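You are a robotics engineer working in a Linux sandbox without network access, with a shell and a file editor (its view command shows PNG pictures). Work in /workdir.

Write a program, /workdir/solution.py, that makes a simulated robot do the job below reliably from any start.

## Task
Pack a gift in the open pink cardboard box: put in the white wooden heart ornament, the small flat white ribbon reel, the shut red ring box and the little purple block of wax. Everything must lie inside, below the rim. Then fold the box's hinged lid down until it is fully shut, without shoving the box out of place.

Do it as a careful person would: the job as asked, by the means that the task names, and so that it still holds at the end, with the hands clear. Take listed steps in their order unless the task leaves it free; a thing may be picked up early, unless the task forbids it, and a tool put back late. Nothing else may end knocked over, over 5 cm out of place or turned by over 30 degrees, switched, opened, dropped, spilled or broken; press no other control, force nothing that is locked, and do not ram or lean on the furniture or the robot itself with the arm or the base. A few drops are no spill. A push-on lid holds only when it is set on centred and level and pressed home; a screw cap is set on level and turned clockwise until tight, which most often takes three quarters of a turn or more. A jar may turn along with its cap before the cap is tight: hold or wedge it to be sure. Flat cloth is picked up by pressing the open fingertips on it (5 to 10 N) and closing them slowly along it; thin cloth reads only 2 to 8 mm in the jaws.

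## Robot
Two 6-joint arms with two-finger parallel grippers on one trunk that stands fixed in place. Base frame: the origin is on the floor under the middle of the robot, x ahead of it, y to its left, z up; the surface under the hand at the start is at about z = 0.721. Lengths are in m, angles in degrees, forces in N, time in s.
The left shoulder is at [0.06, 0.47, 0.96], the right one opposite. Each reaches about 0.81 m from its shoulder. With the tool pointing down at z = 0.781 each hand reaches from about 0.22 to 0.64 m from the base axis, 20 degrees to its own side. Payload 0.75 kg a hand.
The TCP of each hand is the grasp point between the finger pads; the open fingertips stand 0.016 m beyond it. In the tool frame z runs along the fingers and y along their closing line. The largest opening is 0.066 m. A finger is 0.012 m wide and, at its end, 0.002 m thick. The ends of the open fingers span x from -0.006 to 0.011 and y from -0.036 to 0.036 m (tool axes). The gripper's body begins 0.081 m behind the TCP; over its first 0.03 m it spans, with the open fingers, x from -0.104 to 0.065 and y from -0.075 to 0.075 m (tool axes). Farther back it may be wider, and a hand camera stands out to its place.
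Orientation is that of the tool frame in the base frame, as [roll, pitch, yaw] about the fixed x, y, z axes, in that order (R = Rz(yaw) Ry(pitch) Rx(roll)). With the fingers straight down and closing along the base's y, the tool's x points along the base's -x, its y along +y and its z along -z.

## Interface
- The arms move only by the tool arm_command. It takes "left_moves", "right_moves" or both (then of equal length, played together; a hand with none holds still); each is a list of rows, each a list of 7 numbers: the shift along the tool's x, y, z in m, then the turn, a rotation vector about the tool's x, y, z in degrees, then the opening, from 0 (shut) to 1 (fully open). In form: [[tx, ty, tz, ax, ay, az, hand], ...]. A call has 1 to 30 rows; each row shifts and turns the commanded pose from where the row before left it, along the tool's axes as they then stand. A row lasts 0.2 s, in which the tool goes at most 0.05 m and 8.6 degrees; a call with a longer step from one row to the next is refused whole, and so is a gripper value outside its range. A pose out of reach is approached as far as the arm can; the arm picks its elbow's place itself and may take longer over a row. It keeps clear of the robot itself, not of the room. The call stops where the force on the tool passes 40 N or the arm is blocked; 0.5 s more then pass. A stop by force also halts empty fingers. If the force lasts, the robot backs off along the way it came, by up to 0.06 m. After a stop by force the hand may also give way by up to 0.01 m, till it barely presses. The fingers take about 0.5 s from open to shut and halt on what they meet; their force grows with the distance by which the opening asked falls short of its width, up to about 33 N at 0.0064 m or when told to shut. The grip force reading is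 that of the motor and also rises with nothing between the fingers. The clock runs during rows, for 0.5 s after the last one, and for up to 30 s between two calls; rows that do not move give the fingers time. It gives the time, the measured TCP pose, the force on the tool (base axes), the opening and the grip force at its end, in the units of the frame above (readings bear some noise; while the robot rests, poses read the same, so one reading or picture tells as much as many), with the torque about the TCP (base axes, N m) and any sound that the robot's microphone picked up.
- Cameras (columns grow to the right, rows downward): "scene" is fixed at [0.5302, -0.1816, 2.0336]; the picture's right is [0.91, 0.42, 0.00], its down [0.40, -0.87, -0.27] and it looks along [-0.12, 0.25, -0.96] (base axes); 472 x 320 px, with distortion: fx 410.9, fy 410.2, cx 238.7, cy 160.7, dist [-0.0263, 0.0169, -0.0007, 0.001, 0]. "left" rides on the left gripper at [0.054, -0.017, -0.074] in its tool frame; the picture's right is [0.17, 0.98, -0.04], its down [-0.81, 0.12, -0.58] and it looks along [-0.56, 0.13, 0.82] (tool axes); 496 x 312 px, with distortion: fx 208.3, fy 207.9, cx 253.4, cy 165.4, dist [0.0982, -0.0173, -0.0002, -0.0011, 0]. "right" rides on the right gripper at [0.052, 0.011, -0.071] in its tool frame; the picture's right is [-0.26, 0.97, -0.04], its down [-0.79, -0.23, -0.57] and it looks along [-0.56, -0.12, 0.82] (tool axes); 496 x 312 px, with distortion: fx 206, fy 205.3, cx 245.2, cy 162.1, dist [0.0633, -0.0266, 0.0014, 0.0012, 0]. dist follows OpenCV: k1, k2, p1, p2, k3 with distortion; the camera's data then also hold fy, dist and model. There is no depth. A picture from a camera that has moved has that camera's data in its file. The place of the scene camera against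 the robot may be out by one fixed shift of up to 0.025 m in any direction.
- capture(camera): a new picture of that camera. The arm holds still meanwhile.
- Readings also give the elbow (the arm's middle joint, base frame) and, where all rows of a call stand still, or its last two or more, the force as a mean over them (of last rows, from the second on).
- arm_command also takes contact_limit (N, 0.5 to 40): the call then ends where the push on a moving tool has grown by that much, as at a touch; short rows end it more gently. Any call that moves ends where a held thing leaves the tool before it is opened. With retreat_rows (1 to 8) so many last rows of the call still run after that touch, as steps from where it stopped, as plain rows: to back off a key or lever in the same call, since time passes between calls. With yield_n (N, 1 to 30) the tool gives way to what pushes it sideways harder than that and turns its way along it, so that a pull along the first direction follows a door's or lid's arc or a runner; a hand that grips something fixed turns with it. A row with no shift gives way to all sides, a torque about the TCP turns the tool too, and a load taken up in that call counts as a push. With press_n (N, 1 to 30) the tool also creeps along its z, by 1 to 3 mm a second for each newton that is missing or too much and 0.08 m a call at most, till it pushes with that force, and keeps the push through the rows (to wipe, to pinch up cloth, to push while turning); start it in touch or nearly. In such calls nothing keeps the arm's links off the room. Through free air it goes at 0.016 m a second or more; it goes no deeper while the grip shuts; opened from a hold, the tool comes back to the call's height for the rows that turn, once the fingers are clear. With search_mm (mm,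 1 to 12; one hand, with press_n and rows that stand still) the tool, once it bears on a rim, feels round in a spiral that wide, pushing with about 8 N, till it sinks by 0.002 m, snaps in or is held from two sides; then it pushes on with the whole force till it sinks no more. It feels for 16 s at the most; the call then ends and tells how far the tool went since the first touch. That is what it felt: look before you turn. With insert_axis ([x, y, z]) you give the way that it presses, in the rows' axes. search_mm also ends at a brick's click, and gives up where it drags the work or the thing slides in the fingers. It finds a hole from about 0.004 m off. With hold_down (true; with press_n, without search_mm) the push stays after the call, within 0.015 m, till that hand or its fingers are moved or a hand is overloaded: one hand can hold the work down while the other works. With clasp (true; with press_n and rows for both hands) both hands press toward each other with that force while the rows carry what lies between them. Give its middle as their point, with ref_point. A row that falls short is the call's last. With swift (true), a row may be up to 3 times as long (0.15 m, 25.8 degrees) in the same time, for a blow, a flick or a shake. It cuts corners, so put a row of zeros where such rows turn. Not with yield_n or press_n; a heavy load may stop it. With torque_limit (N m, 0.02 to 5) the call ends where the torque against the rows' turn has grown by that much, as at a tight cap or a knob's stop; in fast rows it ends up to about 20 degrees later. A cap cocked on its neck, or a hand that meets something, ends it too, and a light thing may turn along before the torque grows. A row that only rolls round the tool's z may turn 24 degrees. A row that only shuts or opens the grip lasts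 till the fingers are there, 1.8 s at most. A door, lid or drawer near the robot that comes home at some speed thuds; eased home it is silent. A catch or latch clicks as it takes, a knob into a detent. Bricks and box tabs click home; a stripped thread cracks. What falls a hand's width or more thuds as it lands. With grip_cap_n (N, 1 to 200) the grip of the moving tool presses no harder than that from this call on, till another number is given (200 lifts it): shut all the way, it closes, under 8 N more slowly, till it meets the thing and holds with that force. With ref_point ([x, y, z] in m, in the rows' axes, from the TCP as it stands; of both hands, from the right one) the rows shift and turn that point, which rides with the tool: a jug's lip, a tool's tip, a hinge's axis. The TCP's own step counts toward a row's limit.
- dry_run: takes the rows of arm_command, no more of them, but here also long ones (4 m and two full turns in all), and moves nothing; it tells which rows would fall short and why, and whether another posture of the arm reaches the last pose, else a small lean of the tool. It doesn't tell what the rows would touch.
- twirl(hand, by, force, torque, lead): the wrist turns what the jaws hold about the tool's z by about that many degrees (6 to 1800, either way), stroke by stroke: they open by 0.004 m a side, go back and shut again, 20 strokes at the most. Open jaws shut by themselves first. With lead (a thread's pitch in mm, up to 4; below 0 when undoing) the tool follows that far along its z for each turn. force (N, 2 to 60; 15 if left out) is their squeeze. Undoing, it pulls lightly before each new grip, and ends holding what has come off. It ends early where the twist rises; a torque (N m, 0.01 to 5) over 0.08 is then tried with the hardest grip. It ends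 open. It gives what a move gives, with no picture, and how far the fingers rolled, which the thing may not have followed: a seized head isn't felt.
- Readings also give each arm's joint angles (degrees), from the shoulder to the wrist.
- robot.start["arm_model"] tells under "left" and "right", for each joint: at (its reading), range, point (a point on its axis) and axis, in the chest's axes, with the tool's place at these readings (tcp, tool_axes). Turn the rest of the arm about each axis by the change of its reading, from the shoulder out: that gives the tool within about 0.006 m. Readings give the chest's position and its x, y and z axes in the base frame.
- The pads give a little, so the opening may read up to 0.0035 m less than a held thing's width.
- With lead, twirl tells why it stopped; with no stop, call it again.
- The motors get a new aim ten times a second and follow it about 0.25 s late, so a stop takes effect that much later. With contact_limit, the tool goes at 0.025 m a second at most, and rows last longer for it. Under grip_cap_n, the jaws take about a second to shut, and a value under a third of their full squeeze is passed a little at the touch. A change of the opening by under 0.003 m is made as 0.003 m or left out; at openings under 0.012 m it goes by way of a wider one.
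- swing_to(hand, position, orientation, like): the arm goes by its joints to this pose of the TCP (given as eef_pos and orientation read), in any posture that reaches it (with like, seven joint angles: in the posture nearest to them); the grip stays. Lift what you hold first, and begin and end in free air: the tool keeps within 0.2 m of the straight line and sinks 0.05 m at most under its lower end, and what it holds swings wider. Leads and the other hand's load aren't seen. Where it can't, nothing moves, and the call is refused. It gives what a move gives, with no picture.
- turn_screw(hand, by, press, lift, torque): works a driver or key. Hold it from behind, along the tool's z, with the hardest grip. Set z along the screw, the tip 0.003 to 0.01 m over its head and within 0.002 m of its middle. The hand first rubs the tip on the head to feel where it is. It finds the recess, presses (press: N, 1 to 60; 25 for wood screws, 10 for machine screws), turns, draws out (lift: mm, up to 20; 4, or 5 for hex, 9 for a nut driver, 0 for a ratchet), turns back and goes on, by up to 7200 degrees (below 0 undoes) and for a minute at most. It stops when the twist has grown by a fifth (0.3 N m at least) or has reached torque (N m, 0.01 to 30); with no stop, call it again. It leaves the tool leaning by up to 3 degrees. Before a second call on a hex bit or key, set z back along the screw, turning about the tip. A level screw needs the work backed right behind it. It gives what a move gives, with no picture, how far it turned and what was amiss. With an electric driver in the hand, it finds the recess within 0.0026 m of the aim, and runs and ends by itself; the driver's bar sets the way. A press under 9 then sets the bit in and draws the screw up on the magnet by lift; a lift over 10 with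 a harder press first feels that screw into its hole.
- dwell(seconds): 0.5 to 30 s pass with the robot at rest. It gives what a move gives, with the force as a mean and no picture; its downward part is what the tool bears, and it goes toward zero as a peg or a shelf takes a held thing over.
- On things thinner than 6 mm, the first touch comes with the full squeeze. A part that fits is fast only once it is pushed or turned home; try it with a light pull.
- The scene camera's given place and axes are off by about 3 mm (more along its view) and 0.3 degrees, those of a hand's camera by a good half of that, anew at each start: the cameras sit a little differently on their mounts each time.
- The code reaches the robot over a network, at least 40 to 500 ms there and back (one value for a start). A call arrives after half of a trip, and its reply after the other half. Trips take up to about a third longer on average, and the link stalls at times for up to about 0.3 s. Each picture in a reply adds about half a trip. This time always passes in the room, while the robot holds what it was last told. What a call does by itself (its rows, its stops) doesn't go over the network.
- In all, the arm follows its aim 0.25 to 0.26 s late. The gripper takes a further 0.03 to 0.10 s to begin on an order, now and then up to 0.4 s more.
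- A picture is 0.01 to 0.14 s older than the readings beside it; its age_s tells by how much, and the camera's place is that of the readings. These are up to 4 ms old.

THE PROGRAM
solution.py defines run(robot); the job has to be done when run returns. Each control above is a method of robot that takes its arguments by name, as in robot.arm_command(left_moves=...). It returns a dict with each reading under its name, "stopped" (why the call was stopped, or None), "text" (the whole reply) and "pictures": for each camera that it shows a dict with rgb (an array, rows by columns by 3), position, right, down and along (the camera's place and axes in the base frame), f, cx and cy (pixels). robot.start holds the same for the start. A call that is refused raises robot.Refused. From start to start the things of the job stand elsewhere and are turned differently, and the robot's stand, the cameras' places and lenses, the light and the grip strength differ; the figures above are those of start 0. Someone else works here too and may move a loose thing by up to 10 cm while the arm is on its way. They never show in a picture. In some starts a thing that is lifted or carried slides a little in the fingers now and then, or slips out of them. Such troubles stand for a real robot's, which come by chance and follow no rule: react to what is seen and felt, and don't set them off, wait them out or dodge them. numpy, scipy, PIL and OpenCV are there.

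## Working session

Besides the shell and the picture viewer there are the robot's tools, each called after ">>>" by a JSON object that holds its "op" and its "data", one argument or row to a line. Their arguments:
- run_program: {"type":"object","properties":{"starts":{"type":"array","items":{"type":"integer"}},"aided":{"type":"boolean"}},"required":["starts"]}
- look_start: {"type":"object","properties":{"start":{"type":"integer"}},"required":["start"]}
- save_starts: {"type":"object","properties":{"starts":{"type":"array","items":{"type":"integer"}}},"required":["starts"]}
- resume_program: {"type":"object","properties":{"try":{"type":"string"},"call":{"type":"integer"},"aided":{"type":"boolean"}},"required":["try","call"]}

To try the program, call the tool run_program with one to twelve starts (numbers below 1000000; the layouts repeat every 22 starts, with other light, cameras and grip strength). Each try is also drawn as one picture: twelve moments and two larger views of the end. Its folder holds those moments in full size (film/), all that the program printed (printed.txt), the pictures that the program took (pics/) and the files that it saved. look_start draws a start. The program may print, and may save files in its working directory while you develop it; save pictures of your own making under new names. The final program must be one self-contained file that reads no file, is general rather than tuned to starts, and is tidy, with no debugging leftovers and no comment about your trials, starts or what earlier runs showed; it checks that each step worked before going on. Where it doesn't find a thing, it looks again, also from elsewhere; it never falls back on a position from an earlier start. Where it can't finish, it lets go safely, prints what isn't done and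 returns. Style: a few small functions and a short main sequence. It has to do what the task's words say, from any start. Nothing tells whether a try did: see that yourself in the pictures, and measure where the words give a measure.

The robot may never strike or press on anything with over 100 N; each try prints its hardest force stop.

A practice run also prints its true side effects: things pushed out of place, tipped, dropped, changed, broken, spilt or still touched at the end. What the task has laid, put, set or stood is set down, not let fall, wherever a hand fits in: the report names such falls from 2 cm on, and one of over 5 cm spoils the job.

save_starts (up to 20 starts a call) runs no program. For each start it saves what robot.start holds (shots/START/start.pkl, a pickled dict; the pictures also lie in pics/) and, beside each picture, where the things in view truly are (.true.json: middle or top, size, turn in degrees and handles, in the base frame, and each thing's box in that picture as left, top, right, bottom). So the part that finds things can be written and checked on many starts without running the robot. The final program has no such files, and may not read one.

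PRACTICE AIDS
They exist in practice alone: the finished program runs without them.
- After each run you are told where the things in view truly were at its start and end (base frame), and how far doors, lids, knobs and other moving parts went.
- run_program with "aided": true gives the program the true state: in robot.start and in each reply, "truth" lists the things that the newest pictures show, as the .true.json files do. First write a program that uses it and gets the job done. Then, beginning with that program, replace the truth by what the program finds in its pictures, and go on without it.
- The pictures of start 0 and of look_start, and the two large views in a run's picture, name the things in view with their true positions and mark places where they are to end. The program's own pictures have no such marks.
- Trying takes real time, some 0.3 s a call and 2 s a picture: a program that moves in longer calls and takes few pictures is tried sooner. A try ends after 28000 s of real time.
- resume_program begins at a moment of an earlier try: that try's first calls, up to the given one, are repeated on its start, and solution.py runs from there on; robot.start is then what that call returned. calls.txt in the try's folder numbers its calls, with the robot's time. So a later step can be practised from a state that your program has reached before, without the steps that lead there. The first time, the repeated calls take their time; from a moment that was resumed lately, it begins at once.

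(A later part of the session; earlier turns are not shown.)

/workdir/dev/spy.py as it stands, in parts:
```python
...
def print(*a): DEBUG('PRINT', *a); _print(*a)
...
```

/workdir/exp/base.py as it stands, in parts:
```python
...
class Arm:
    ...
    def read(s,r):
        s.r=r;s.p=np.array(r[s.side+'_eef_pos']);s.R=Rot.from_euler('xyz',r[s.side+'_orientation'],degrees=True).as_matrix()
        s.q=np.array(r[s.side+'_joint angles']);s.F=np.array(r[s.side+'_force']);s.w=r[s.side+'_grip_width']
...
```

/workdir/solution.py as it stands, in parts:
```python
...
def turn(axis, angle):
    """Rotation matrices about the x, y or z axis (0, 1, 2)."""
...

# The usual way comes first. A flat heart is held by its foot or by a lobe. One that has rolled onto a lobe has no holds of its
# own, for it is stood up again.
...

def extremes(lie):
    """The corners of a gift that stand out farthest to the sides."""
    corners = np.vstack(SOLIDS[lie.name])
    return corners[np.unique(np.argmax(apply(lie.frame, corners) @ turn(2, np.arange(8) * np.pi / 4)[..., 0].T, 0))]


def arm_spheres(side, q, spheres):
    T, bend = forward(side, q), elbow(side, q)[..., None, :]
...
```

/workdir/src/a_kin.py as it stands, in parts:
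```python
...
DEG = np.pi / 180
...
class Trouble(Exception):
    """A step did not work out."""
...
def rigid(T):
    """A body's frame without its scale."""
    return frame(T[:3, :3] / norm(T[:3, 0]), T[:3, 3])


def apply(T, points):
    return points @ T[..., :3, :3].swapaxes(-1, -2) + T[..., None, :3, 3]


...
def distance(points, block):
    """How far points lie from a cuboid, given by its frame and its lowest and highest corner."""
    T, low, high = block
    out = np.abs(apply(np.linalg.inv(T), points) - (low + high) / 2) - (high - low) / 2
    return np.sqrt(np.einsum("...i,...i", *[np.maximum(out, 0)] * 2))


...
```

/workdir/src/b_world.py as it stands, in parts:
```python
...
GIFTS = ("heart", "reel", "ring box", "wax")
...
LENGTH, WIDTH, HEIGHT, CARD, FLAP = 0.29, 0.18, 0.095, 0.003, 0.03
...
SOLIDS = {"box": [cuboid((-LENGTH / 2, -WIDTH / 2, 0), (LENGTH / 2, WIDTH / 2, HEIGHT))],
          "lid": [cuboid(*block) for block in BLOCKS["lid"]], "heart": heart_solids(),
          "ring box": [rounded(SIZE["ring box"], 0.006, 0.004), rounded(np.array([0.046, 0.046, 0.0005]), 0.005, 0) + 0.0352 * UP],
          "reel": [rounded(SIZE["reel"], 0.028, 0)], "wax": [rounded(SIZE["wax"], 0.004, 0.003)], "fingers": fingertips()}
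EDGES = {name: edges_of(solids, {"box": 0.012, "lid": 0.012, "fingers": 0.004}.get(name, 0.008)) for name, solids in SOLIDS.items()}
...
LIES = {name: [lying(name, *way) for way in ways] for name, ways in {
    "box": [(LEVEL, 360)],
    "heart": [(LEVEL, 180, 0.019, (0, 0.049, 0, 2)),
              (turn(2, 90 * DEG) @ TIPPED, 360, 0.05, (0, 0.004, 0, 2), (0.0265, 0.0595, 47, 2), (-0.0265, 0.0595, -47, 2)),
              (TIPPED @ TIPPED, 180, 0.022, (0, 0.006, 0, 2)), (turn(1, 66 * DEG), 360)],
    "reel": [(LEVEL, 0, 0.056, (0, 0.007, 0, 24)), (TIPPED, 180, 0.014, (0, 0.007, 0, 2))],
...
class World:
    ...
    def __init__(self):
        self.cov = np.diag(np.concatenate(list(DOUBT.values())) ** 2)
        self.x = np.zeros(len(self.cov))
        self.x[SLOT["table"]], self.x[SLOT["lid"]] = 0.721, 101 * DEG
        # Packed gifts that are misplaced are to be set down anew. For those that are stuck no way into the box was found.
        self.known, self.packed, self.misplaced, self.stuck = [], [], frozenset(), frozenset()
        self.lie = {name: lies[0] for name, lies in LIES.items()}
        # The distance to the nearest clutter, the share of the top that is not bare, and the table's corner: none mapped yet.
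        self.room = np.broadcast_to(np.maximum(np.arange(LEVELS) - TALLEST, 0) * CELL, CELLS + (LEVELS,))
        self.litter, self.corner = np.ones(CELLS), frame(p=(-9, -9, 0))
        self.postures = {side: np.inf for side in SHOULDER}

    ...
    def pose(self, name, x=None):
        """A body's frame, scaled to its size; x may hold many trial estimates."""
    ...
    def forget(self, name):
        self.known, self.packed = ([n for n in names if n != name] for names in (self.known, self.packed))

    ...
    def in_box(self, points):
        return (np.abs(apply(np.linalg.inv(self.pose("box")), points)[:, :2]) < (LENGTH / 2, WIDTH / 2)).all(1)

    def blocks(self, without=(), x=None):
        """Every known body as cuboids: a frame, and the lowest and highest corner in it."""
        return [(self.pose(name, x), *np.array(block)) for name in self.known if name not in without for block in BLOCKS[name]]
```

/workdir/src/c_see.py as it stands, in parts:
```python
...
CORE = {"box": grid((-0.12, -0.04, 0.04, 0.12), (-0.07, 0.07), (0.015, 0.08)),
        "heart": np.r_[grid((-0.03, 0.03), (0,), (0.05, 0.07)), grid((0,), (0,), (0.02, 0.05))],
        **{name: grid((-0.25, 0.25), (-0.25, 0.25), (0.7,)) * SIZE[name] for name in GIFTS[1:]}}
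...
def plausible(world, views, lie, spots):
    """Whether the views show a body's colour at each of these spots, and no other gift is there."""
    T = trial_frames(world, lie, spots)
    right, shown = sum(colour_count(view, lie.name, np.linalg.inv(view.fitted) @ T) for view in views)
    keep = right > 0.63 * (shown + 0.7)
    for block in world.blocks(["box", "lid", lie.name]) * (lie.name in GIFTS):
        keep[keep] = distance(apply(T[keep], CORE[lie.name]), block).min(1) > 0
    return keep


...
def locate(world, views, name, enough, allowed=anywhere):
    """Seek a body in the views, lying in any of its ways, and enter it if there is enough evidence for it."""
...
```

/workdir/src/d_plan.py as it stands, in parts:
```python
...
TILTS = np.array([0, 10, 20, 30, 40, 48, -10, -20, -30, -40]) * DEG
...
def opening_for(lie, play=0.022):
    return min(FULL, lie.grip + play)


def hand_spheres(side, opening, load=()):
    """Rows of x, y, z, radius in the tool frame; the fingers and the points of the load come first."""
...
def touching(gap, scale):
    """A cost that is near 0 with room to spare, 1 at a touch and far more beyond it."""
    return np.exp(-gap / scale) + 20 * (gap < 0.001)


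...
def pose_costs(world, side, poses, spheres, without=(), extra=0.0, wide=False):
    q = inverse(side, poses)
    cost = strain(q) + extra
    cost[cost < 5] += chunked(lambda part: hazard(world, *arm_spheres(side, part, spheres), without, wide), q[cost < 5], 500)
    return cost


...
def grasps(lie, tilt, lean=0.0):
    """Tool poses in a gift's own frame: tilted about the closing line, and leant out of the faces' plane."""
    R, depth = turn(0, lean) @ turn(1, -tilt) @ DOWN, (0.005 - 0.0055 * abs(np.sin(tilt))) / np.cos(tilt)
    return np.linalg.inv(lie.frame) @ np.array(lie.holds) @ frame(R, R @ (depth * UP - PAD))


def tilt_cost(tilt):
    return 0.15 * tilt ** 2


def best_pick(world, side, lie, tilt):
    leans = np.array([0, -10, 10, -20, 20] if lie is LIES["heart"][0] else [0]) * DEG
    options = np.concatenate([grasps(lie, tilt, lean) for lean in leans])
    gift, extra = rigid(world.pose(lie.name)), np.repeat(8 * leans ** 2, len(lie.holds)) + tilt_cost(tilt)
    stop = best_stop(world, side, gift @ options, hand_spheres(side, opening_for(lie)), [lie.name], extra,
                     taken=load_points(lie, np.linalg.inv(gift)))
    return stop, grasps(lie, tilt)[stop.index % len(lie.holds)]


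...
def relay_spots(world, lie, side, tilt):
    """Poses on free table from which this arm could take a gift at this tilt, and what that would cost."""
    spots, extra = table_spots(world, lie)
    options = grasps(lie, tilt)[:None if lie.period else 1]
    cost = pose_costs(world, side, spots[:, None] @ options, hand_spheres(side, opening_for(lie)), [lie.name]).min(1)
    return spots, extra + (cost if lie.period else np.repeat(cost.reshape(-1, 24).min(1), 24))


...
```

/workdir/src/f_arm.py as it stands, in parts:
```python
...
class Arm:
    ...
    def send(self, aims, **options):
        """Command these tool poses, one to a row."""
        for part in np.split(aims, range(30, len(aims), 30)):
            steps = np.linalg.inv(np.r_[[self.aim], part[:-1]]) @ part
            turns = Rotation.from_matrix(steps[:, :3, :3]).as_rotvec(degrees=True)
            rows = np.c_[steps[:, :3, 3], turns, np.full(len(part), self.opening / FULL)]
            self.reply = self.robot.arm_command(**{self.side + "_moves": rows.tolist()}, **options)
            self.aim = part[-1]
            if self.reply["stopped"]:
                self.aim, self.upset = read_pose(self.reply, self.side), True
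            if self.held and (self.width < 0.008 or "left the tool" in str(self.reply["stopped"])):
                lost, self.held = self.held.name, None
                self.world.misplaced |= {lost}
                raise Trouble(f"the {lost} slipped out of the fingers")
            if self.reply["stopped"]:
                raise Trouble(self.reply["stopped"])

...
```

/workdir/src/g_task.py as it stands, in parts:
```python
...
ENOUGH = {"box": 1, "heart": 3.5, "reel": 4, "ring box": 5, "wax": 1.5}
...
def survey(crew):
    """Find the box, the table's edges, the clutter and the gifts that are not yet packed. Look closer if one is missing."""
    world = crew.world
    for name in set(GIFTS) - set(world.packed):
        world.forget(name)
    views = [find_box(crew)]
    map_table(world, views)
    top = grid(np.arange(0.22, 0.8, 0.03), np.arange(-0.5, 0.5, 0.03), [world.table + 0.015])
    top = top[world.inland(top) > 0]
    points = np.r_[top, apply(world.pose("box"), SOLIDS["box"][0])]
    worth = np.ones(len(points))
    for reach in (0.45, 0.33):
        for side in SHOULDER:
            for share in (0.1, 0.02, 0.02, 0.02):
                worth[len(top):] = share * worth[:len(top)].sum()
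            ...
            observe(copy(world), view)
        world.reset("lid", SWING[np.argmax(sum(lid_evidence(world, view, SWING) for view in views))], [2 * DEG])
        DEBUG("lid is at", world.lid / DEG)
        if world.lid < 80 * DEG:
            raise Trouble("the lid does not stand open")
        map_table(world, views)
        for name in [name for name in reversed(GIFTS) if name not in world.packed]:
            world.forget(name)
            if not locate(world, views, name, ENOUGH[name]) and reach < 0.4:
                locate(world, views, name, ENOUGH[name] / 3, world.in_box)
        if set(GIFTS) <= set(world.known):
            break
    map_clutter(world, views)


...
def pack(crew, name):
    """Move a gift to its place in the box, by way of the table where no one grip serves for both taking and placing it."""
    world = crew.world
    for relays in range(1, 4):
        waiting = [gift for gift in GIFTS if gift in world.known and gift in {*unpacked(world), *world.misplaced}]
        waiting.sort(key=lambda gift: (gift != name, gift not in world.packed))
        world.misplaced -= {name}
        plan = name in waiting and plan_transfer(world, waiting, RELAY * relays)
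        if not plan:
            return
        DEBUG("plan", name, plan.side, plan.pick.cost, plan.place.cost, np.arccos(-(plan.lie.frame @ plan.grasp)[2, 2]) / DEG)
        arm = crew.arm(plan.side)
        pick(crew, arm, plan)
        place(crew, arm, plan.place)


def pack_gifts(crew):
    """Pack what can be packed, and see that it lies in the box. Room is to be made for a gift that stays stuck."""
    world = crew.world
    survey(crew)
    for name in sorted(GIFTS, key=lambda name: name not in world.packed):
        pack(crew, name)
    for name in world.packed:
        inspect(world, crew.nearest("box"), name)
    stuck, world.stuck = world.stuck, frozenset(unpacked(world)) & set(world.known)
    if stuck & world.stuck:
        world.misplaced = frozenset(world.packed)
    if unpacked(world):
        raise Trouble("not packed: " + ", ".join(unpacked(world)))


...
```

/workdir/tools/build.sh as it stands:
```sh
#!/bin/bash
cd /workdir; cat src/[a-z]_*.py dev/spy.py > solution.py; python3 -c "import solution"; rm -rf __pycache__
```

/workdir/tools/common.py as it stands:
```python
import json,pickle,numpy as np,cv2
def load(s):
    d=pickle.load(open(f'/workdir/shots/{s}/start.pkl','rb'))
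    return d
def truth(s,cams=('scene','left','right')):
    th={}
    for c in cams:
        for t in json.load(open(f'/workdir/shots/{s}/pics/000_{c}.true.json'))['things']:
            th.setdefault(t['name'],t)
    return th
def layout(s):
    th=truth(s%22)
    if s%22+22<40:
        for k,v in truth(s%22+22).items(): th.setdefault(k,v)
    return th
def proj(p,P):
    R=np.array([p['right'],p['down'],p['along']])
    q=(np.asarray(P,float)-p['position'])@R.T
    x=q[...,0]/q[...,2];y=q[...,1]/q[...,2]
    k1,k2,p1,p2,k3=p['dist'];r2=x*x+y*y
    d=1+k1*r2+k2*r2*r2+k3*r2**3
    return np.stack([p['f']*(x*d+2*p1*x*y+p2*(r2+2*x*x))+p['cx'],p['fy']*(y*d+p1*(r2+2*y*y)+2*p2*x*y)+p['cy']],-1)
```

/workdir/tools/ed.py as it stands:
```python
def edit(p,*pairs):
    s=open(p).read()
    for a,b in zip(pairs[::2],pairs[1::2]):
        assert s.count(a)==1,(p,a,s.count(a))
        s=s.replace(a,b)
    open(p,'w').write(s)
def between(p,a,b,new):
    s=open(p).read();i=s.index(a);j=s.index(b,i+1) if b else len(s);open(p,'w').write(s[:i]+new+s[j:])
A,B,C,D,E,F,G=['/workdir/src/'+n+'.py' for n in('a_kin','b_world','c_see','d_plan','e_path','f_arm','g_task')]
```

View /workdir/view/a.png

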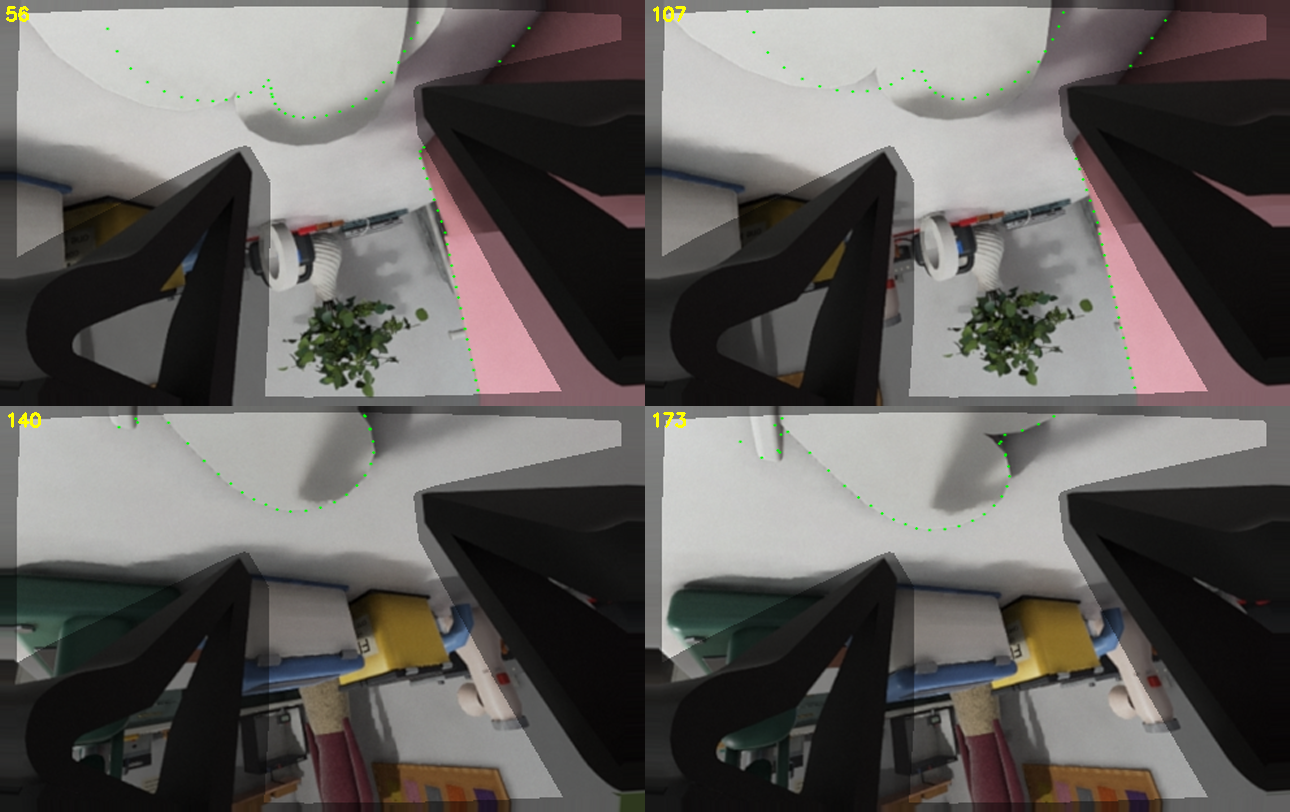

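```bash
cd /workdir && export OMP_NUM_THREADS=1; cat src/a_kin.py | head -70; cat > /tmp/t60.py <<'E'
exec(open('/workdir/tools/lib.py').read())
def own(lie,options):
    pts=apply(options,EDGES['fingers'].middle)
    return np.min([(pts@ConvexHull(c).equations[:,:3].T+ConvexHull(c).equations[:,3]).max(-1) for c in SOLIDS[lie.name]],(0,2))
for n in GIFTS:
  for k,lie in enumerate(LIES[n]):
    if not lie.holds: continue
    print(n,k)
    for t in (TILTS if (n,k)==('heart',1) else TILTS[[0,5]]):
        print('  ',round(t/DEG),(own(lie,grasps(lie,t))*1e3)[:6].round(1))
for lean in (10,20): print(lean,own(LIES['heart'][0],grasps(LIES['heart'][0],0,lean*DEG)))
E
python3 /tmp/t60.py
```

```text
"""Pack four gifts in the pink box and fold its lid shut.

All places are in the base frame. Lengths are in m and angles in radians.
"""
from collections import namedtuple
from copy import copy

import cv2
import numpy as np
from scipy import ndimage
from scipy.spatial import ConvexHull
from scipy.spatial.transform import Rotation

DEG = np.pi / 180
UP = np.array([0.0, 0.0, 1.0])
RNG = np.random.default_rng(0)


class Trouble(Exception):
    """A step did not work out."""


# ---------------------------------------------------------------- geometry

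def turn(axis, angle):
    """Rotation matrices about the x, y or z axis (0, 1, 2)."""
    angle = np.asarray(angle, float)
    j, k = (axis + 1) % 3, (axis + 2) % 3
    R = np.zeros(angle.shape + (3, 3))
    R[..., axis, axis] = 1
    R[..., j, j] = R[..., k, k] = np.cos(angle)
    R[..., k, j] = np.sin(angle)
    R[..., j, k] = -np.sin(angle)
    return R


def frame(R=np.eye(3), p=(0, 0, 0)):
    """4 x 4 poses from rotations and positions."""
    p = np.asarray(p, float)
    T = np.zeros(np.broadcast_shapes(R.shape[:-2], p.shape[:-1]) + (4, 4))
    T[..., :3, :3], T[..., :3, 3], T[..., 3, 3] = R, p, 1
    return T


def shifted(T, offset):
    return frame(T[..., :3, :3], T[..., :3, 3] + offset)


def rigid(T):
    """A body's frame without its scale."""
    return frame(T[:3, :3] / norm(T[:3, 0]), T[:3, 3])


def apply(T, points):
    return points @ T[..., :3, :3].swapaxes(-1, -2) + T[..., None, :3, 3]


def grid(*values):
    """Every combination of the values, one to a row."""
    return np.stack(np.meshgrid(*values, indexing="ij"), -1).reshape(-1, len(values)).astype(float)


def norm(v):
    return np.linalg.norm(v, axis=-1)


def distance(points, block):
    """How far points lie from a cuboid, given by its frame and its lowest and highest corner."""
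    T, low, high = block
    out = np.abs(apply(np.linalg.inv(T), points) - (low + high) / 2) - (high - low) / 2
heart 0
   0 [23.5 23.5]
   48 [23.5 23.5]
heart 1
   0 [8.  8.  4.4 5.3 4.4 5.3]
   10 [8.  7.7 2.5 7.5 2.5 7.5]
   20 [8.  5.8 0.6 7.3 0.6 7.3]
   30 [ 8.   3.3 -1.1  7.5 -1.1  7.5]
   40 [ 8.   1.6 -2.6  7.7 -2.6  7.7]
   48 [ 8.  -0.6 -4.3  7.7 -4.3  7.7]
   -10 [8.  8.  6.6 3.4 6.6 3.4]
   -20 [6.3 8.  6.9 1.5 6.9 1.5]
   -30 [ 4.   8.   7.2 -0.3  7.2 -0.3]
   -40 [ 2.2  8.   7.7 -1.9  7.7 -1.9]
heart 2
   0 [22. 22.]
   48 [22. 22.]
reel 0
   0 [5.5 5.2 5.2 5.5 5.2 5.2]
   48 [5.5 5.1 5.1 5.5 5.1 5.1]
reel 1
   0 [26. 26.]
   48 [26. 26.]
ring box 0
   0 [9.1 9.1 9.1 9.1]
   48 [9.1 9.1 9.1 9.1]
ring box 1
   0 [14.8 14.8]
   48 [14.8 14.8]
wax 0
   0 [21.1 21.1 21.1 21.1]
   48 [21.1 21.1 21.1 21.1]
wax 1
   0 [26. 26.]
   48 [26. 26.]
10 [0.02 0.02]
20 [0.01 0.01]
```

```bash
cd /workdir && export OMP_NUM_THREADS=1; cat > /tmp/e70.py <<'E'
exec(open('/workdir/tools/ed.py').read())
edit(D,'''def best_pick(world, side, lie, tilt):''','''def snag_cost(lie, options):
    """The cost of how near the open fingers come to the gift itself in each of these grasps."""
    points, hulls = apply(options, EDGES["fingers"].middle), [ConvexHull(corners).equations for corners in SOLIDS[lie.name]]
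    gap = np.min([(points @ faces[:, :3].T + faces[:, 3]).max(-1) for faces in hulls], (0, 2))
    return touching(gap - 0.002, 0.0008)


def best_pick(world, side, lie, tilt):''',
'''    gift, extra = rigid(world.pose(lie.name)), np.repeat(8 * leans ** 2, len(lie.holds)) + tilt_cost(tilt)
''','''    extra = np.repeat(8 * leans ** 2, len(lie.holds)) + tilt_cost(tilt) + snag_cost(lie, options)
    gift = rigid(world.pose(lie.name))
''',
'''    cost = pose_costs(world, side, spots[:, None] @ options, hand_spheres(side, opening_for(lie)), [lie.name]).min(1)
''','''    spheres = hand_spheres(side, opening_for(lie))
    cost = pose_costs(world, side, spots[:, None] @ options, spheres, [lie.name], snag_cost(lie, options)).min(1)
''')
edit(C,'''    """Whether the views show a body's colour at each of these spots, and no other gift is there."""''',
'''    """Whether the views show a body's colour at each of these spots, and no other gift or wall of the box is there."""''',
'''    for block in world.blocks(["box", "lid", lie.name]) * (lie.name in GIFTS):
        keep[keep] = distance(apply(T[keep], CORE[lie.name]), block).min(1) > 0
    return keep
''','''    if lie.name in GIFTS:
        for block in world.blocks(["box", "lid", lie.name]):
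            keep[keep] = distance(apply(T[keep], CORE[lie.name]), block).min(1) > 0
        corners = np.vstack(SOLIDS[lie.name])
        inside = world.in_box(apply(T[keep], 0.8 * corners + 0.2 * corners.mean(0)))
        keep[keep] = inside.all(1) | ~inside.any(1)
    return keep
''')
edit(B,'''points)[:, :2]) < (LENGTH / 2, WIDTH / 2)).all(1)''','''points)[..., :2]) < (LENGTH / 2, WIDTH / 2)).all(-1)''',
'''        # Packed gifts that are misplaced are to be set down anew. For those that are stuck no way into the box was found.
''','''        # Misplaced gifts may lie anyhow in the box, and are to be set down anew. For stuck ones no way into it was found.
''')
edit(G,'''            if not locate(world, views, name, ENOUGH[name]) and reach < 0.4:''','''            if not locate(world, views, name, ENOUGH[name]) and reach < 0.4 and name in world.misplaced:''',
'''        world.forget(name)
        raise Trouble(f"the {name} is not where it was set down")''','''        world.forget(name)
        world.misplaced |= {name}
        raise Trouble(f"the {name} is not where it was set down")''',
'''        world.misplaced -= {name}
''','''        world.misplaced -= {name} & set(waiting)
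''',
'''        world.misplaced = frozenset(world.packed)''','''        world.misplaced |= set(world.packed)''')
E
python3 /tmp/e70.py; grep -n "misplaced" src/*.py; sed -n 70,120p src/a_kin.py
```

```text
src/b_world.py:131:        self.known, self.packed, self.misplaced, self.stuck = [], [], frozenset(), frozenset()
src/f_arm.py:83:                self.world.misplaced |= {lost}
src/g_task.py:77:            if not locate(world, views, name, ENOUGH[name]) and reach < 0.4 and name in world.misplaced:
src/g_task.py:117:        world.misplaced |= {name}
src/g_task.py:183:        waiting = [gift for gift in GIFTS if gift in world.known and gift in {*unpacked(world), *world.misplaced}]
src/g_task.py:185:        world.misplaced -= {name} & set(waiting)
src/g_task.py:205:        world.misplaced |= set(world.packed)
    out = np.abs(apply(np.linalg.inv(T), points) - (low + high) / 2) - (high - low) / 2
    return np.sqrt(np.einsum("...i,...i", *[np.maximum(out, 0)] * 2))


def chunked(function, rows, size):
    """A function of many rows, worked out a few at a time to save memory."""
    return np.concatenate([function(part) for part in np.array_split(rows, len(rows) // size + 1)])


# ---------------------------------------------------------------- the arms' kinematics

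SHOULDER = {"left": np.array([0.06, 0.47, 0.96]), "right": np.array([0.06, -0.47, 0.96])}
UPPER_ARM, FOREARM, HAND, CRANK = np.hypot(0.3, 0.05955), 0.3, 0.1997, np.arctan2(0.05955, 0.3)
FLANGE, FULL = turn(1, 90 * DEG), 0.066
STAND = (np.eye(4), np.array([-0.3, -0.61, 0.76]), np.array([0.18, 0.61, 0.845]))


def forward(side, q):
    """The tool's pose for joint angles [waist, shoulder, elbow, roll, wrist, spin]."""
    fore = turn(2, q[..., 0]) @ turn(1, q[..., 1] + q[..., 2] - 90 * DEG)
    R = fore @ turn(0, q[..., 3]) @ turn(1, q[..., 4]) @ turn(0, q[..., 5]) @ FLANGE
    return frame(R, elbow(side, q) + FOREARM * fore[..., 0] + HAND * R[..., 2])


def elbow(side, q):
    return SHOULDER[side] + UPPER_ARM * (turn(2, q[..., 0]) @ turn(1, q[..., 1] + CRANK))[..., 2]


def inverse(side, T):
    """Joint angles for tool poses; a pose out of reach gives a straight elbow."""
    wrist = T[..., :3, 3] - HAND * T[..., :3, 2] - SHOULDER[side]
    d = norm(wrist)
    waist = np.arctan2(wrist[..., 1], wrist[..., 0])
    lift = np.arccos(np.clip((UPPER_ARM ** 2 + d ** 2 - FOREARM ** 2) / (2 * UPPER_ARM * d), -1, 1))
    bend = np.arccos(np.clip((d ** 2 - UPPER_ARM ** 2 - FOREARM ** 2) / (2 * UPPER_ARM * FOREARM), -1, 1))
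    shoulder = np.arccos(wrist[..., 2] / d) - lift - CRANK
    fore = turn(2, waist) @ turn(1, shoulder + bend + CRANK - 90 * DEG)
    M = fore.swapaxes(-1, -2) @ T[..., :3, :3] @ FLANGE.T
    return np.stack([waist, shoulder, bend + CRANK, np.arctan2(M[..., 1, 0], -M[..., 2, 0]),
                     np.arccos(np.clip(M[..., 0, 0], -1, 1)), np.arctan2(M[..., 0, 1], M[..., 0, 2])], -1)


def read_pose(reply, side):
    R = Rotation.from_euler("xyz", reply[side + "_orientation"], degrees=True).as_matrix()
    return frame(R, reply[side + "_eef_pos"])
```

```bash
cd /workdir && export OMP_NUM_THREADS=1; cat > /tmp/e71.py <<'E'
exec(open('/workdir/tools/ed.py').read())
ext='''def extremes(lie):
    """The corners of a gift that stand out farthest to the sides."""
    corners = np.vstack(SOLIDS[lie.name])
    return corners[np.unique(np.argmax(apply(lie.frame, corners) @ turn(2, np.arange(8) * np.pi / 4)[..., 0].T, 0))]


'''
edit(D,ext,'')
edit(B,'''# The usual way comes first.''',ext+'''# The usual way comes first.''')
edit(C,'''        corners = np.vstack(SOLIDS[lie.name])
        inside = world.in_box(apply(T[keep], 0.8 * corners + 0.2 * corners.mean(0)))
''','''        inside = world.in_box(apply(T[keep], 0.8 * extremes(lie) + 0.2 * extremes(lie).mean(0)))
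''')
E
python3 /tmp/e71.py; bash tools/build.sh; python3 -c "import ast;ast.parse(open('solution.py').read())"; (timeout 500 python3 tools/fake.py 16 y lie=heart:1 2>&1 | tail -8 | cut -c1-250)
```

```text
['16', 'y', 'lie=heart:1'] in ['heart:0.0', 'reel:1.0', 'ring box:1.0', 'wax:1.0'] lid -0 t 469 cpu 100 plans ['heart right 0.415 0.528 30', 'wax right 0.302 0.872 20']
```

```bash
cd /workdir && export OMP_NUM_THREADS=1; python3 tools/brief.py fakey; grep -nE "locate heart|plan|grip|PRINT" runs/fakey_start16/notes.txt | head -30 | cut -c1-160; tail -22 tools/fake.py | cut -c1-260
```

```text
fakey_start16 hear/r30(0.4,0.5) reel/r30(0.1,0.4) reel/l30(0.3,0.2) ring/r10(0.2,0.4) ring/l30(0.3,0.1) wax/r20(0.3,0.9) g105 >105.0 g105 >105.2 Sl[116.23__7._] g3 >5.1 g6 >6.7 Sr[17.69_0._] <202 ['click']>. g0 >-0.9 g0 >-1.0 calls 210
41:[32] locate heart [ 0.64 -0.25  4.43] [-0.2, 23.5, 0.2, -0.1]
42:[32] plan heart right 0.415 0.528 30
46:[40] at grip [ 0.23 -0.12  0.18]
47:[41] grip heart 0.047 0
55:[54] plan reel right 0.147 0.443 30
59:[62] at grip [-0. -0. -0.]
60:[63] grip reel 0.055 0
68:[76] plan reel left 0.262 0.181 30
73:[85] at grip [-0.08 -0.05  0.  ]
74:[86] grip reel 0.054 0
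82:[99] plan ring box right 0.214 0.409 10
87:[108] at grip [-0.08  0.11  0.04]
88:[109] grip ring box 0.0475 0
97:[123] plan ring box left 0.285 0.0976 30
102:[132] at grip [ 0.   -0.01  0.03]
103:[133] grip ring box 0.047 0
112:[147] plan wax right 0.302 0.872 20
117:[157] at grip [0.02 0.04 0.06]
118:[158] grip wax 0.0235 0
        p=dict(s.start['pictures'][camera]);H,W=p['rgb'].shape[:2];C=camera_pose(p);s.T['lid']=s.T['box']@frame(turn(1,-s.lid),HINGE)
        things=[(s.T[n],h,COL[n]) for n in s.T for h in HULL[n]]+[(T,h,(.2,.4,.35)) for T,h in s.clutter]
        if camera!='scene':
            G=forward(camera,s.q[camera])@s.mount[camera];p.update(position=G[:3,3],right=G[:3,0],down=G[:3,1],along=G[:3,2]);C=s.tcp(camera)@s.mount[camera]
            for c in SOLIDS['fingers']: things.append((s.tcp(camera),hull(np.r_[c,2*c[4:]-c[:4]]-np.sign(c[0,1])*np.array([0,(FULL-s.width[camera])/2,0])),(.1,.1,.1)))
        else:
            for k in SHOULDER:
                c,r=arm_spheres(k,s.q[k],hand_spheres(k,FULL));things+=[(np.eye(4),hull((c[i][:,None]+cuboid([-.02]*3,[.02]*3)).reshape(-1,3)),(.1,.1,.1)) for i in(slice(12,31),slice(30,37))]
        if camera not in s.rays:
            u=cv2.undistortPoints(grid(range(H),range(W))[:,None,::-1].copy(),np.array([[p['f'],0,p['cx']],[0,p['fy'],p['cy']],[0,0,1]]),np.array(p['dist']))[:,0];u=np.c_[u,np.ones(H*W)];s.rays[camera]=u/norm(u)[:,None]
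        d=s.rays[camera]@C[:3,:3].T;eye=C[:3,3];z=(s.table-eye[2])/np.minimum(d[:,2],-1e-3);g=eye+d*z[:,None]
        img=np.where(((s.w.inland(g)>0)&(g[:,0]>.18))[:,None],1,np.array([.2,.25,.25]))
        for n in GIFTS: img*=1-.3*np.exp(-((g-apply(s.T[n],CORE[n]).mean(0)*(1,1,0)-UP*s.table)**2).sum(1)/SIZE[n][0]**2)[:,None]
        for T,(e,c,r),col in things:
            v=apply(T,c[None])[0]-eye;i=np.flatnonzero(d@v>np.sqrt(v@v-r*r)) if norm(v)>r else np.arange(len(d))
            N=np.float32(e[:,:3]@T[:3,:3].T);rate=N@np.float32(d[i]).T+1e-9;t=np.float32(-(N@(eye-T[:3,3])+e[:,3]))[:,None]/rate
            tin=np.where(rate<0,t,-9);a=tin.max(0);hit=(a>0)&(a<np.where(rate>0,t,9).min(0))&(a<z[i]);i=i[hit];z[i]=a[hit];img[i]=np.outer(.72+N[tin[:,hit].argmax(0)]@(.12,.08,.28),col)
        img=cv2.GaussianBlur(img.reshape(H,W,3),(0,0),.8)*190+s.rng.normal(0,2,(H,W,3));p['rgb']=np.clip(img,0,255).astype(np.uint8);s.t+=.4
        return {'pictures':{camera:p}}
n=int(sys.argv[1]);tag=([a for a in sys.argv[2:] if '=' not in a]+[''])[0];d=f'/workdir/runs/fake{tag}_start{n}';os.makedirs(d,exist_ok=True);os.chdir(d)
r=Fake(n,sys.argv[2:]);run(r)
_print(sys.argv[1:],'in',[f'{g}:{r.T[g][2,2]:.1f}' for g in GIFTS if r.inside(g)],f'lid {r.lid/DEG:.0f} t {r.t:.0f} cpu {time.process_time():.0f}','plans',[' '.join(l.split()[2:]) for l in NOTES if ' plan ' in l and float(l.split()[-2])+float(l.split()[-3])>.9
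```

>>> {"op": "resume_program", "data": {
  "try": "023_start82",
  "call": 47,
  "aided": true
}}

```text
start 82: the program ran to its end; ended at 3373 s after 999 calls; force stops 0; side effects: none; picture: runs/026_start82/film.png
truly, at the start (base frame, m): heart ornament middle [0.639, -0.25, 0.758], turned -106.0 degrees; shoe box middle [0.531, 0.068, 0.765], turned -44.0 degrees; ribbon reel middle [0.617, -0.102, 0.724], turned -141.0 degrees; ring box middle [0.441, -0.133, 0.727], turned -73.0 degrees; wax melt middle [0.372, -0.044, 0.724], turned -70.0 degrees; shoe box lid middle [0.66, 0.201, 0.959], turned to 105.0 degrees (shut 0.0, open 105.0)
truly, at the end (base frame, m): heart ornament middle [0.573, -0.134, 0.738], turned 77.0 degrees; shoe box middle [0.532, 0.065, 0.765], turned -44.0 degrees; ribbon reel middle [0.57, -0.096, 0.724], turned -140.0 degrees; wax melt middle [0.503, -0.038, 0.728], turned -176.0 degrees; shoe box lid middle [0.661, 0.198, 0.959], turned to 105.0 degrees (shut 0.0, open 105.0)
truly, parts that move: shoe box lid turns from 0 (shut) to 105 (open) degrees: 105 at the start, 105 to 105 on the way, 105 at the end; ring box lid turns from 0 (shut) to 105 (open) degrees: -0 at the start, -0 to -0 on the way, -0 at the end; punch lever turns from 0 (shut) to 35 (open) degrees: -0 at the start, -0 to -0 on the way, -0 at the end; punch ram slides from 0 (shut) to 16 (open) mm: -0 at the start, -0 to -0 on the way, -0 at the end; label printer lid turns from 0 (shut) to 105 (open) degrees: -0 at the start, -0 to -0 on the way, -0 at the end; label printer print button slides from 0 (shut) to 3 (open) mm: -0 at the start, -0 to -0 on the way, -0 at the end; label printer power button slides from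 0 (shut) to 3 (open) mm: -0 at the start, -0 to -0 on the way, -0 at the end; counting money box lid turns from 0 (shut) to 105 (open) degrees: -0 at the start, -0 to -0 on the way, -0 at the end
Trouble: the reel is not where it was
Trouble: the fingers do not get down to the reel
Trouble: not packed: heart, reel
Trouble: not packed: heart, reel
Trouble: the ring box is not where it was
Trouble: not packed: heart, reel
Trouble: not packed: heart, reel
Trouble: not packed: heart, reel
Trouble: not packed: heart, reel
Trouble: the fingers do not get down to the ring box
Trouble: not packed: heart, reel
Trouble: the ring box is not where it was
Trouble: not packed: heart, reel
Trouble: not packed: heart, reel
Not done: the lid is open, and these are not known to be packed: heart, reel
```

```bash
cd /workdir && export OMP_NUM_THREADS=1; python3 tools/brief.py 026; grep -nE "locate (heart|reel)|plan|grip|PRINT|TRUE" runs/026_start82/notes.txt | head -70 | cut -c1-160
```

```text
026_start82 reel/r40(0.2,0.3) 
    [63] !!Trouble: the reel is not where it was reel/r40(0.2,0.3) 
    [113] !!Trouble: the fingers do not get down to the reel ring/r10(0.2,0.4) ring/l30(0.3,0.2) wax/l20(0.5,0.1) 
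    [241] !!Trouble: not packed: heart, reel 
    [289] !!Trouble: not packed: heart, reel ring/l30(0.2,0.1) 
    [334] !!Trouble: the ring box is not where it was wax/l30(0.1,0.0) 
    [411] !!Trouble: not packed: heart, reel ring/l30(0.2,0.0) wax/l30(0.7,0.0) 
    [524] !!Trouble: not packed: heart, reel 
    [574] !!Trouble: not packed: heart, reel 
    [624] !!Trouble: not packed: heart, reel ring/l30(0.1,0.2) 
    [677] !!Trouble: the fingers do not get down to the ring box wax/l30(0.1,0.1) 
    [754] !!Trouble: not packed: heart, reel ring/l30(0.1,0.1) 
    [800] !!Trouble: the ring box is not where it was wax/l40(0.3,0.2) 
    [884] !!Trouble: not packed: heart, reel ring/l30(0.1,0.1) wax/l40(0.3,0.1) 
    [995] !!Trouble: not packed: heart, reel 
    [995] !!Not done: the lid is open, and these are not known to be packed: heart, reel calls 996
1:[1] TRUE hear 625 -139 738 97 94; box 531 68 765 -44 0; ribb 617 -102 724 -141 0; ring 441 -133 727 -73 0; wax  372 -44 724 -70 0; lid 105
41:[36] locate reel [ 0.61 -0.09  0.22] [5.2, 2.0]
42:[36] locate heart [0.4  0.14 2.4 ] [0.6, 0.7, 0.5, 1.3]
65:[57] locate reel [ 0.61 -0.09  0.15] [7.7, 1.6]
66:[57] locate heart [0.81 0.62 0.83] [0.9, 0.0, 0.4, 0.4]
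67:[57] plan reel right 0.183 0.29 40
70:[61] TRUE hear 625 -139 738 97 96
72:[63] PRINT Trouble: the reel is not where it was
73:[64] TRUE hear 625 -139 738 97 94
99:[83] locate reel [ 0.61 -0.09  0.02] [4.0, 0.7]
100:[83] locate heart [ 0.62 -0.13  0.17] [1.1, 3.2, 1.1, 1.1]
123:[101] locate reel [ 0.61 -0.09  0.08] [5.8, 0.6]
124:[101] locate heart [0.84 0.65 0.81] [-0.3, -0.2, 0.8, 0.4]
125:[101] plan reel right 0.177 0.327 40
129:[105] TRUE hear 625 -139 739 97 97
131:[108] TRUE hear 627 -139 741 98 105
132:[111] TRUE hear 631 -137 747 98 118
133:[112] TRUE hear 634 -135 749 97 125
134:[113] TRUE hear 632 -134 748 95 124; ribb 614 -101 724 -141 0
135:[113] PRINT Trouble: the fingers do not get down to the reel
136:[114] TRUE hear 573 -134 738 78 95; ribb 570 -96 724 -140 0
162:[135] locate reel [0.82 0.64 0.78] [0.3, 0.9]
163:[135] locate heart [ 0.57 -0.12 -0.25] [1.1, 3.2, 1.1, 1.0]
186:[153] locate reel [ 0.57 -0.09  0.06] [4.0, 0.9]
187:[153] locate heart [ 0.57 -0.12  6.13] [1.1, 3.7, 1.0, 1.1]
188:[153] plan ring box right 0.206 0.43 10
194:[163] at grip [ 0.69  0.14 -0.11]
195:[164] grip ring box 0.0472 23.2
196:[165] TRUE ring 441 -137 850 -75 0
198:[167] TRUE ring 307 34 877 -61 0
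200:[170] TRUE ring 305 32 865 -61 0
201:[171] TRUE ring 304 32 755 -60 1
202:[172] TRUE ring 305 34 748 -61 0
204:[173] TRUE ring 306 33 737 -61 0
206:[174] TRUE ring 307 33 728 -61 0
211:[178] plan ring box left 0.285 0.161 30
216:[187] at grip [-0.51  1.17  0.02]
217:[188] grip ring box 0.0472 22.9
218:[189] TRUE ring 308 34 846 -60 1
220:[191] TRUE ring 489 10 876 -177 2
223:[194] TRUE ring 487 6 863 -177 0
224:[195] TRUE ring 492 6 873 -177 1
225:[196] TRUE ring 488 6 859 -177 1
226:[197] TRUE ring 489 -23 751 -177 1
227:[198] TRUE ring 494 -25 745 -177 1
229:[199] TRUE ring 491 -24 734 -177 1
231:[200] TRUE ring 493 -27 731 -177 1
241:[208] plan wax left 0.548 0.0669 20
246:[218] at grip [-0.38  0.26  0.73]
247:[219] grip wax 0.023 13.5
248:[220] TRUE wax  371 -41 842 -70 1
250:[222] TRUE wax  545 55 866 -134 2
252:[225] TRUE wax  545 55 856 -134 1
253:[226] TRUE wax  542 58 847 -134 0
254:[227] TRUE wax  556 47 735 -134 1
255:[228] TRUE wax  560 42 735 -134 1
257:[229] TRUE wax  560 42 728 -134 0
271:[241] PRINT Trouble: not packed: heart, reel
294:[261] locate reel [ 0.56 -0.09  0.24] [2.1, 0.5]
295:[261] locate heart [ 0.57 -0.12  6.04] [0.2, 3.9, 0.0, 0.1]
316:[280] locate reel [0.83 0.6  2.38] [0.2, 0.5]
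317:[280] locate heart [ 0.57 -0.12  6.04] [0.3, 8.4, 0.5, 0.5]
328:[289] PRINT Trouble: not packed: heart, reel
350:[309] locate reel [ 0.56 -0.08  0.47] [0.9, 1.2]
351:[309] locate heart [ 0.58 -0.12  5.87] [0.8, 2.5, 0.2, 0.5]
372:[327] locate reel [ 0.57 -0.09 -0.01] [0.9, 0.8]
373:[327] locate heart [ 0.57 -0.13  6.23] [0.2, 3.4, 0.5, 0.7]
374:[327] plan ring box left 0.216 0.0587 30
381:[334] PRINT Trouble: the ring box is not where it was
403:[356] locate reel [ 0.58 -0.15  0.13] [1.2, 0.6]
```

```bash
cd /workdir && export OMP_NUM_THREADS=1; ls -d runs/0* | wc -l; grep -l "" runs/0*/notes.txt | wc -l; grep -H "slipped" runs/0*/notes.txt | sed 's/runs\///; s/\/notes.txt//; s/PRINT Trouble: //; s/ slipped out of the fingers//' | tr '\n' ';'; echo; ls /tmp/t*.py | wc -l; grep -l "LIES\['heart'\]\[1\]" /tmp/*.py tools/*.py exp/*.py 2>/dev/null; cat tools/common.py; sed -n 1,32p tools/fake.py | cut -c1-240
```

```text
88
62
015_start6:[213] the ring box;016_start0:[232] the ring box;016_start0:[267] the ring box;017_start6:[31] the heart;017_start9:[30] the heart;019_start14:[293] the heart;019_start3:[30] the heart;020_start3:[101] the heart;021_start14:[62] the heart;023_start82:[44] the heart;023_start82:[372] the reel;
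33
import json,pickle,numpy as np,cv2
def load(s):
    d=pickle.load(open(f'/workdir/shots/{s}/start.pkl','rb'))
    return d
def truth(s,cams=('scene','left','right')):
    th={}
    for c in cams:
        for t in json.load(open(f'/workdir/shots/{s}/pics/000_{c}.true.json'))['things']:
            th.setdefault(t['name'],t)
    return th
def layout(s):
    th=truth(s%22)
    if s%22+22<40:
        for k,v in truth(s%22+22).items(): th.setdefault(k,v)
    return th
def proj(p,P):
    R=np.array([p['right'],p['down'],p['along']])
    q=(np.asarray(P,float)-p['position'])@R.T
    x=q[...,0]/q[...,2];y=q[...,1]/q[...,2]
    k1,k2,p1,p2,k3=p['dist'];r2=x*x+y*y
    d=1+k1*r2+k2*r2*r2+k3*r2**3
    return np.stack([p['f']*(x*d+2*p1*x*y+p2*(r2+2*x*x))+p['cx'],p['fy']*(y*d+p1*(r2+2*y*y)+2*p2*x*y)+p['cy']],-1)
"""Offline stand-in: python3 tools/fake.py START [move=NAME:CALL:dx:dy:dyaw] [slip=NAME:LIE:ROWS] [lie=NAME:K] ..."""
import sys,os,glob,time
sys.path.insert(0,'/workdir/tools')
from common import load,layout
for f in sorted(glob.glob('/workdir/src/[a-z]_*.py'))+['/workdir/dev/spy.py']: exec(compile(open(f).read(),f,'exec'))
TRUE={'heart':'heart ornament','reel':'ribbon reel','ring box':'ring box','wax':'wax melt'}
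COL={'heart':(1.1,1.1,1.08),'reel':(1.12,1.12,1.12),'ring box':(.9,.15,.2),'wax':(.5,.3,.7),'box':(1.15,.66,.78),'lid':(1.15,.66,.78)}
def hull(c):
    e=np.unique(ConvexHull(c).equations.round(6),axis=0);return e.astype(np.float32),c.mean(0),norm(c-c.mean(0)).max()
HULL={n:[hull(c) for c in SOLIDS[n]] for n in GIFTS+('lid',)}
HULL['box']=[hull(cuboid(*b)) for b in BLOCKS['box']+[((-LENGTH/2,-WIDTH/2,0),(LENGTH/2,WIDTH/2,CARD))]]
class Fake:
    class Refused(Exception): pass
    def __init__(s,n,args):
        s.start=load(n);th=layout(n);s.rng=np.random.default_rng(n);b=th['shoe box'];l=th['shoe box lid'];s.table=b['foot_top_z'][0];s.lid=l['now']*DEG
        f=np.array(b['centre'])-l['pivot'];yaw=(b['yaw']+90)*DEG
        if np.cos(yaw)*f[0]+np.sin(yaw)*f[1]<0: yaw+=np.pi
        s.T={'box':frame(turn(2,yaw),[*b['centre'][:2],s.table])}
        for k,t in TRUE.items(): s.T[k]=frame(turn(2,th[t]['yaw']*DEG),[*th[t]['centre'][:2],s.table])
        s.clutter=[(frame(turn(2,t['yaw']*DEG),t['centre']),hull(cuboid(-np.array(t['size'])/2-1e-3,np.array(t['size'])/2))) for k,t in th.items() if 'size' in t and k not in list(TRUE.values())+['shoe box'] and t['foot_top_z'][0]>s.table-.
        p=s.start['pictures']['scene'];v=View(p,white_point(p['rgb']),'scene');w=World();w.x[0]=s.table;w.x[1]=s.lid;w.put(LIES['box'][0],np.r_[b['centre'][:2],yaw],[.01]*3);map_table(w,[v]);s.w=w
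        s.off={k:s.rng.normal(size=6)*DOUBT[k+' mean']*.8 for k in SHOULDER};s.q={k:inverse(k,read_pose(s.start,k)) for k in SHOULDER}
        s.aim={k:forward(k,s.q[k]-LAG.mean(0)*leverage(k,s.q[k])) for k in SHOULDER};s.width={k:FULL for k in SHOULDER};s.held=None;s.t=0;s.calls=0;s.rows=0
        s.mount={k:np.linalg.inv(read_pose(s.start,k))@camera_pose(s.start['pictures'][k]) for k in SHOULDER};s.rays={}
        s.args=[(a.split('=')[0],a.split('=')[1].replace('_',' ').split(':')) for a in args if '=' in a]
        for k,a in s.args:
            if k=='lie': s.T[a[0]]=s.T[a[0]]@LIES[a[0]][int(a[1])].frame
    def tcp(s,k): return forward(k,s.q[k]+s.off[k])
    def inside(s,n): return (abs((np.linalg.inv(s.T['box'])@s.T[n])[:2,3])<(LENGTH/2,WIDTH/2)).all()
    def rest(s,n,lie=None):
        lie=lie or max(LIES[n],key=lambda l:l.frame[2,:3]@s.T[n][2,:3]);T=s.T[n]@np.linalg.inv(lie.frame);c=apply(s.T[n],CORE[n]).mean(0)
        s.T[n]=frame(turn(2,np.arctan2(T[1,0],T[0,0])),[0,0,s.table+CARD*s.inside(n)])@lie.frame;s.T[n][:2,3]+=(c-apply(s.T[n],CORE[n]).mean(0))[:2];s.held=None
```

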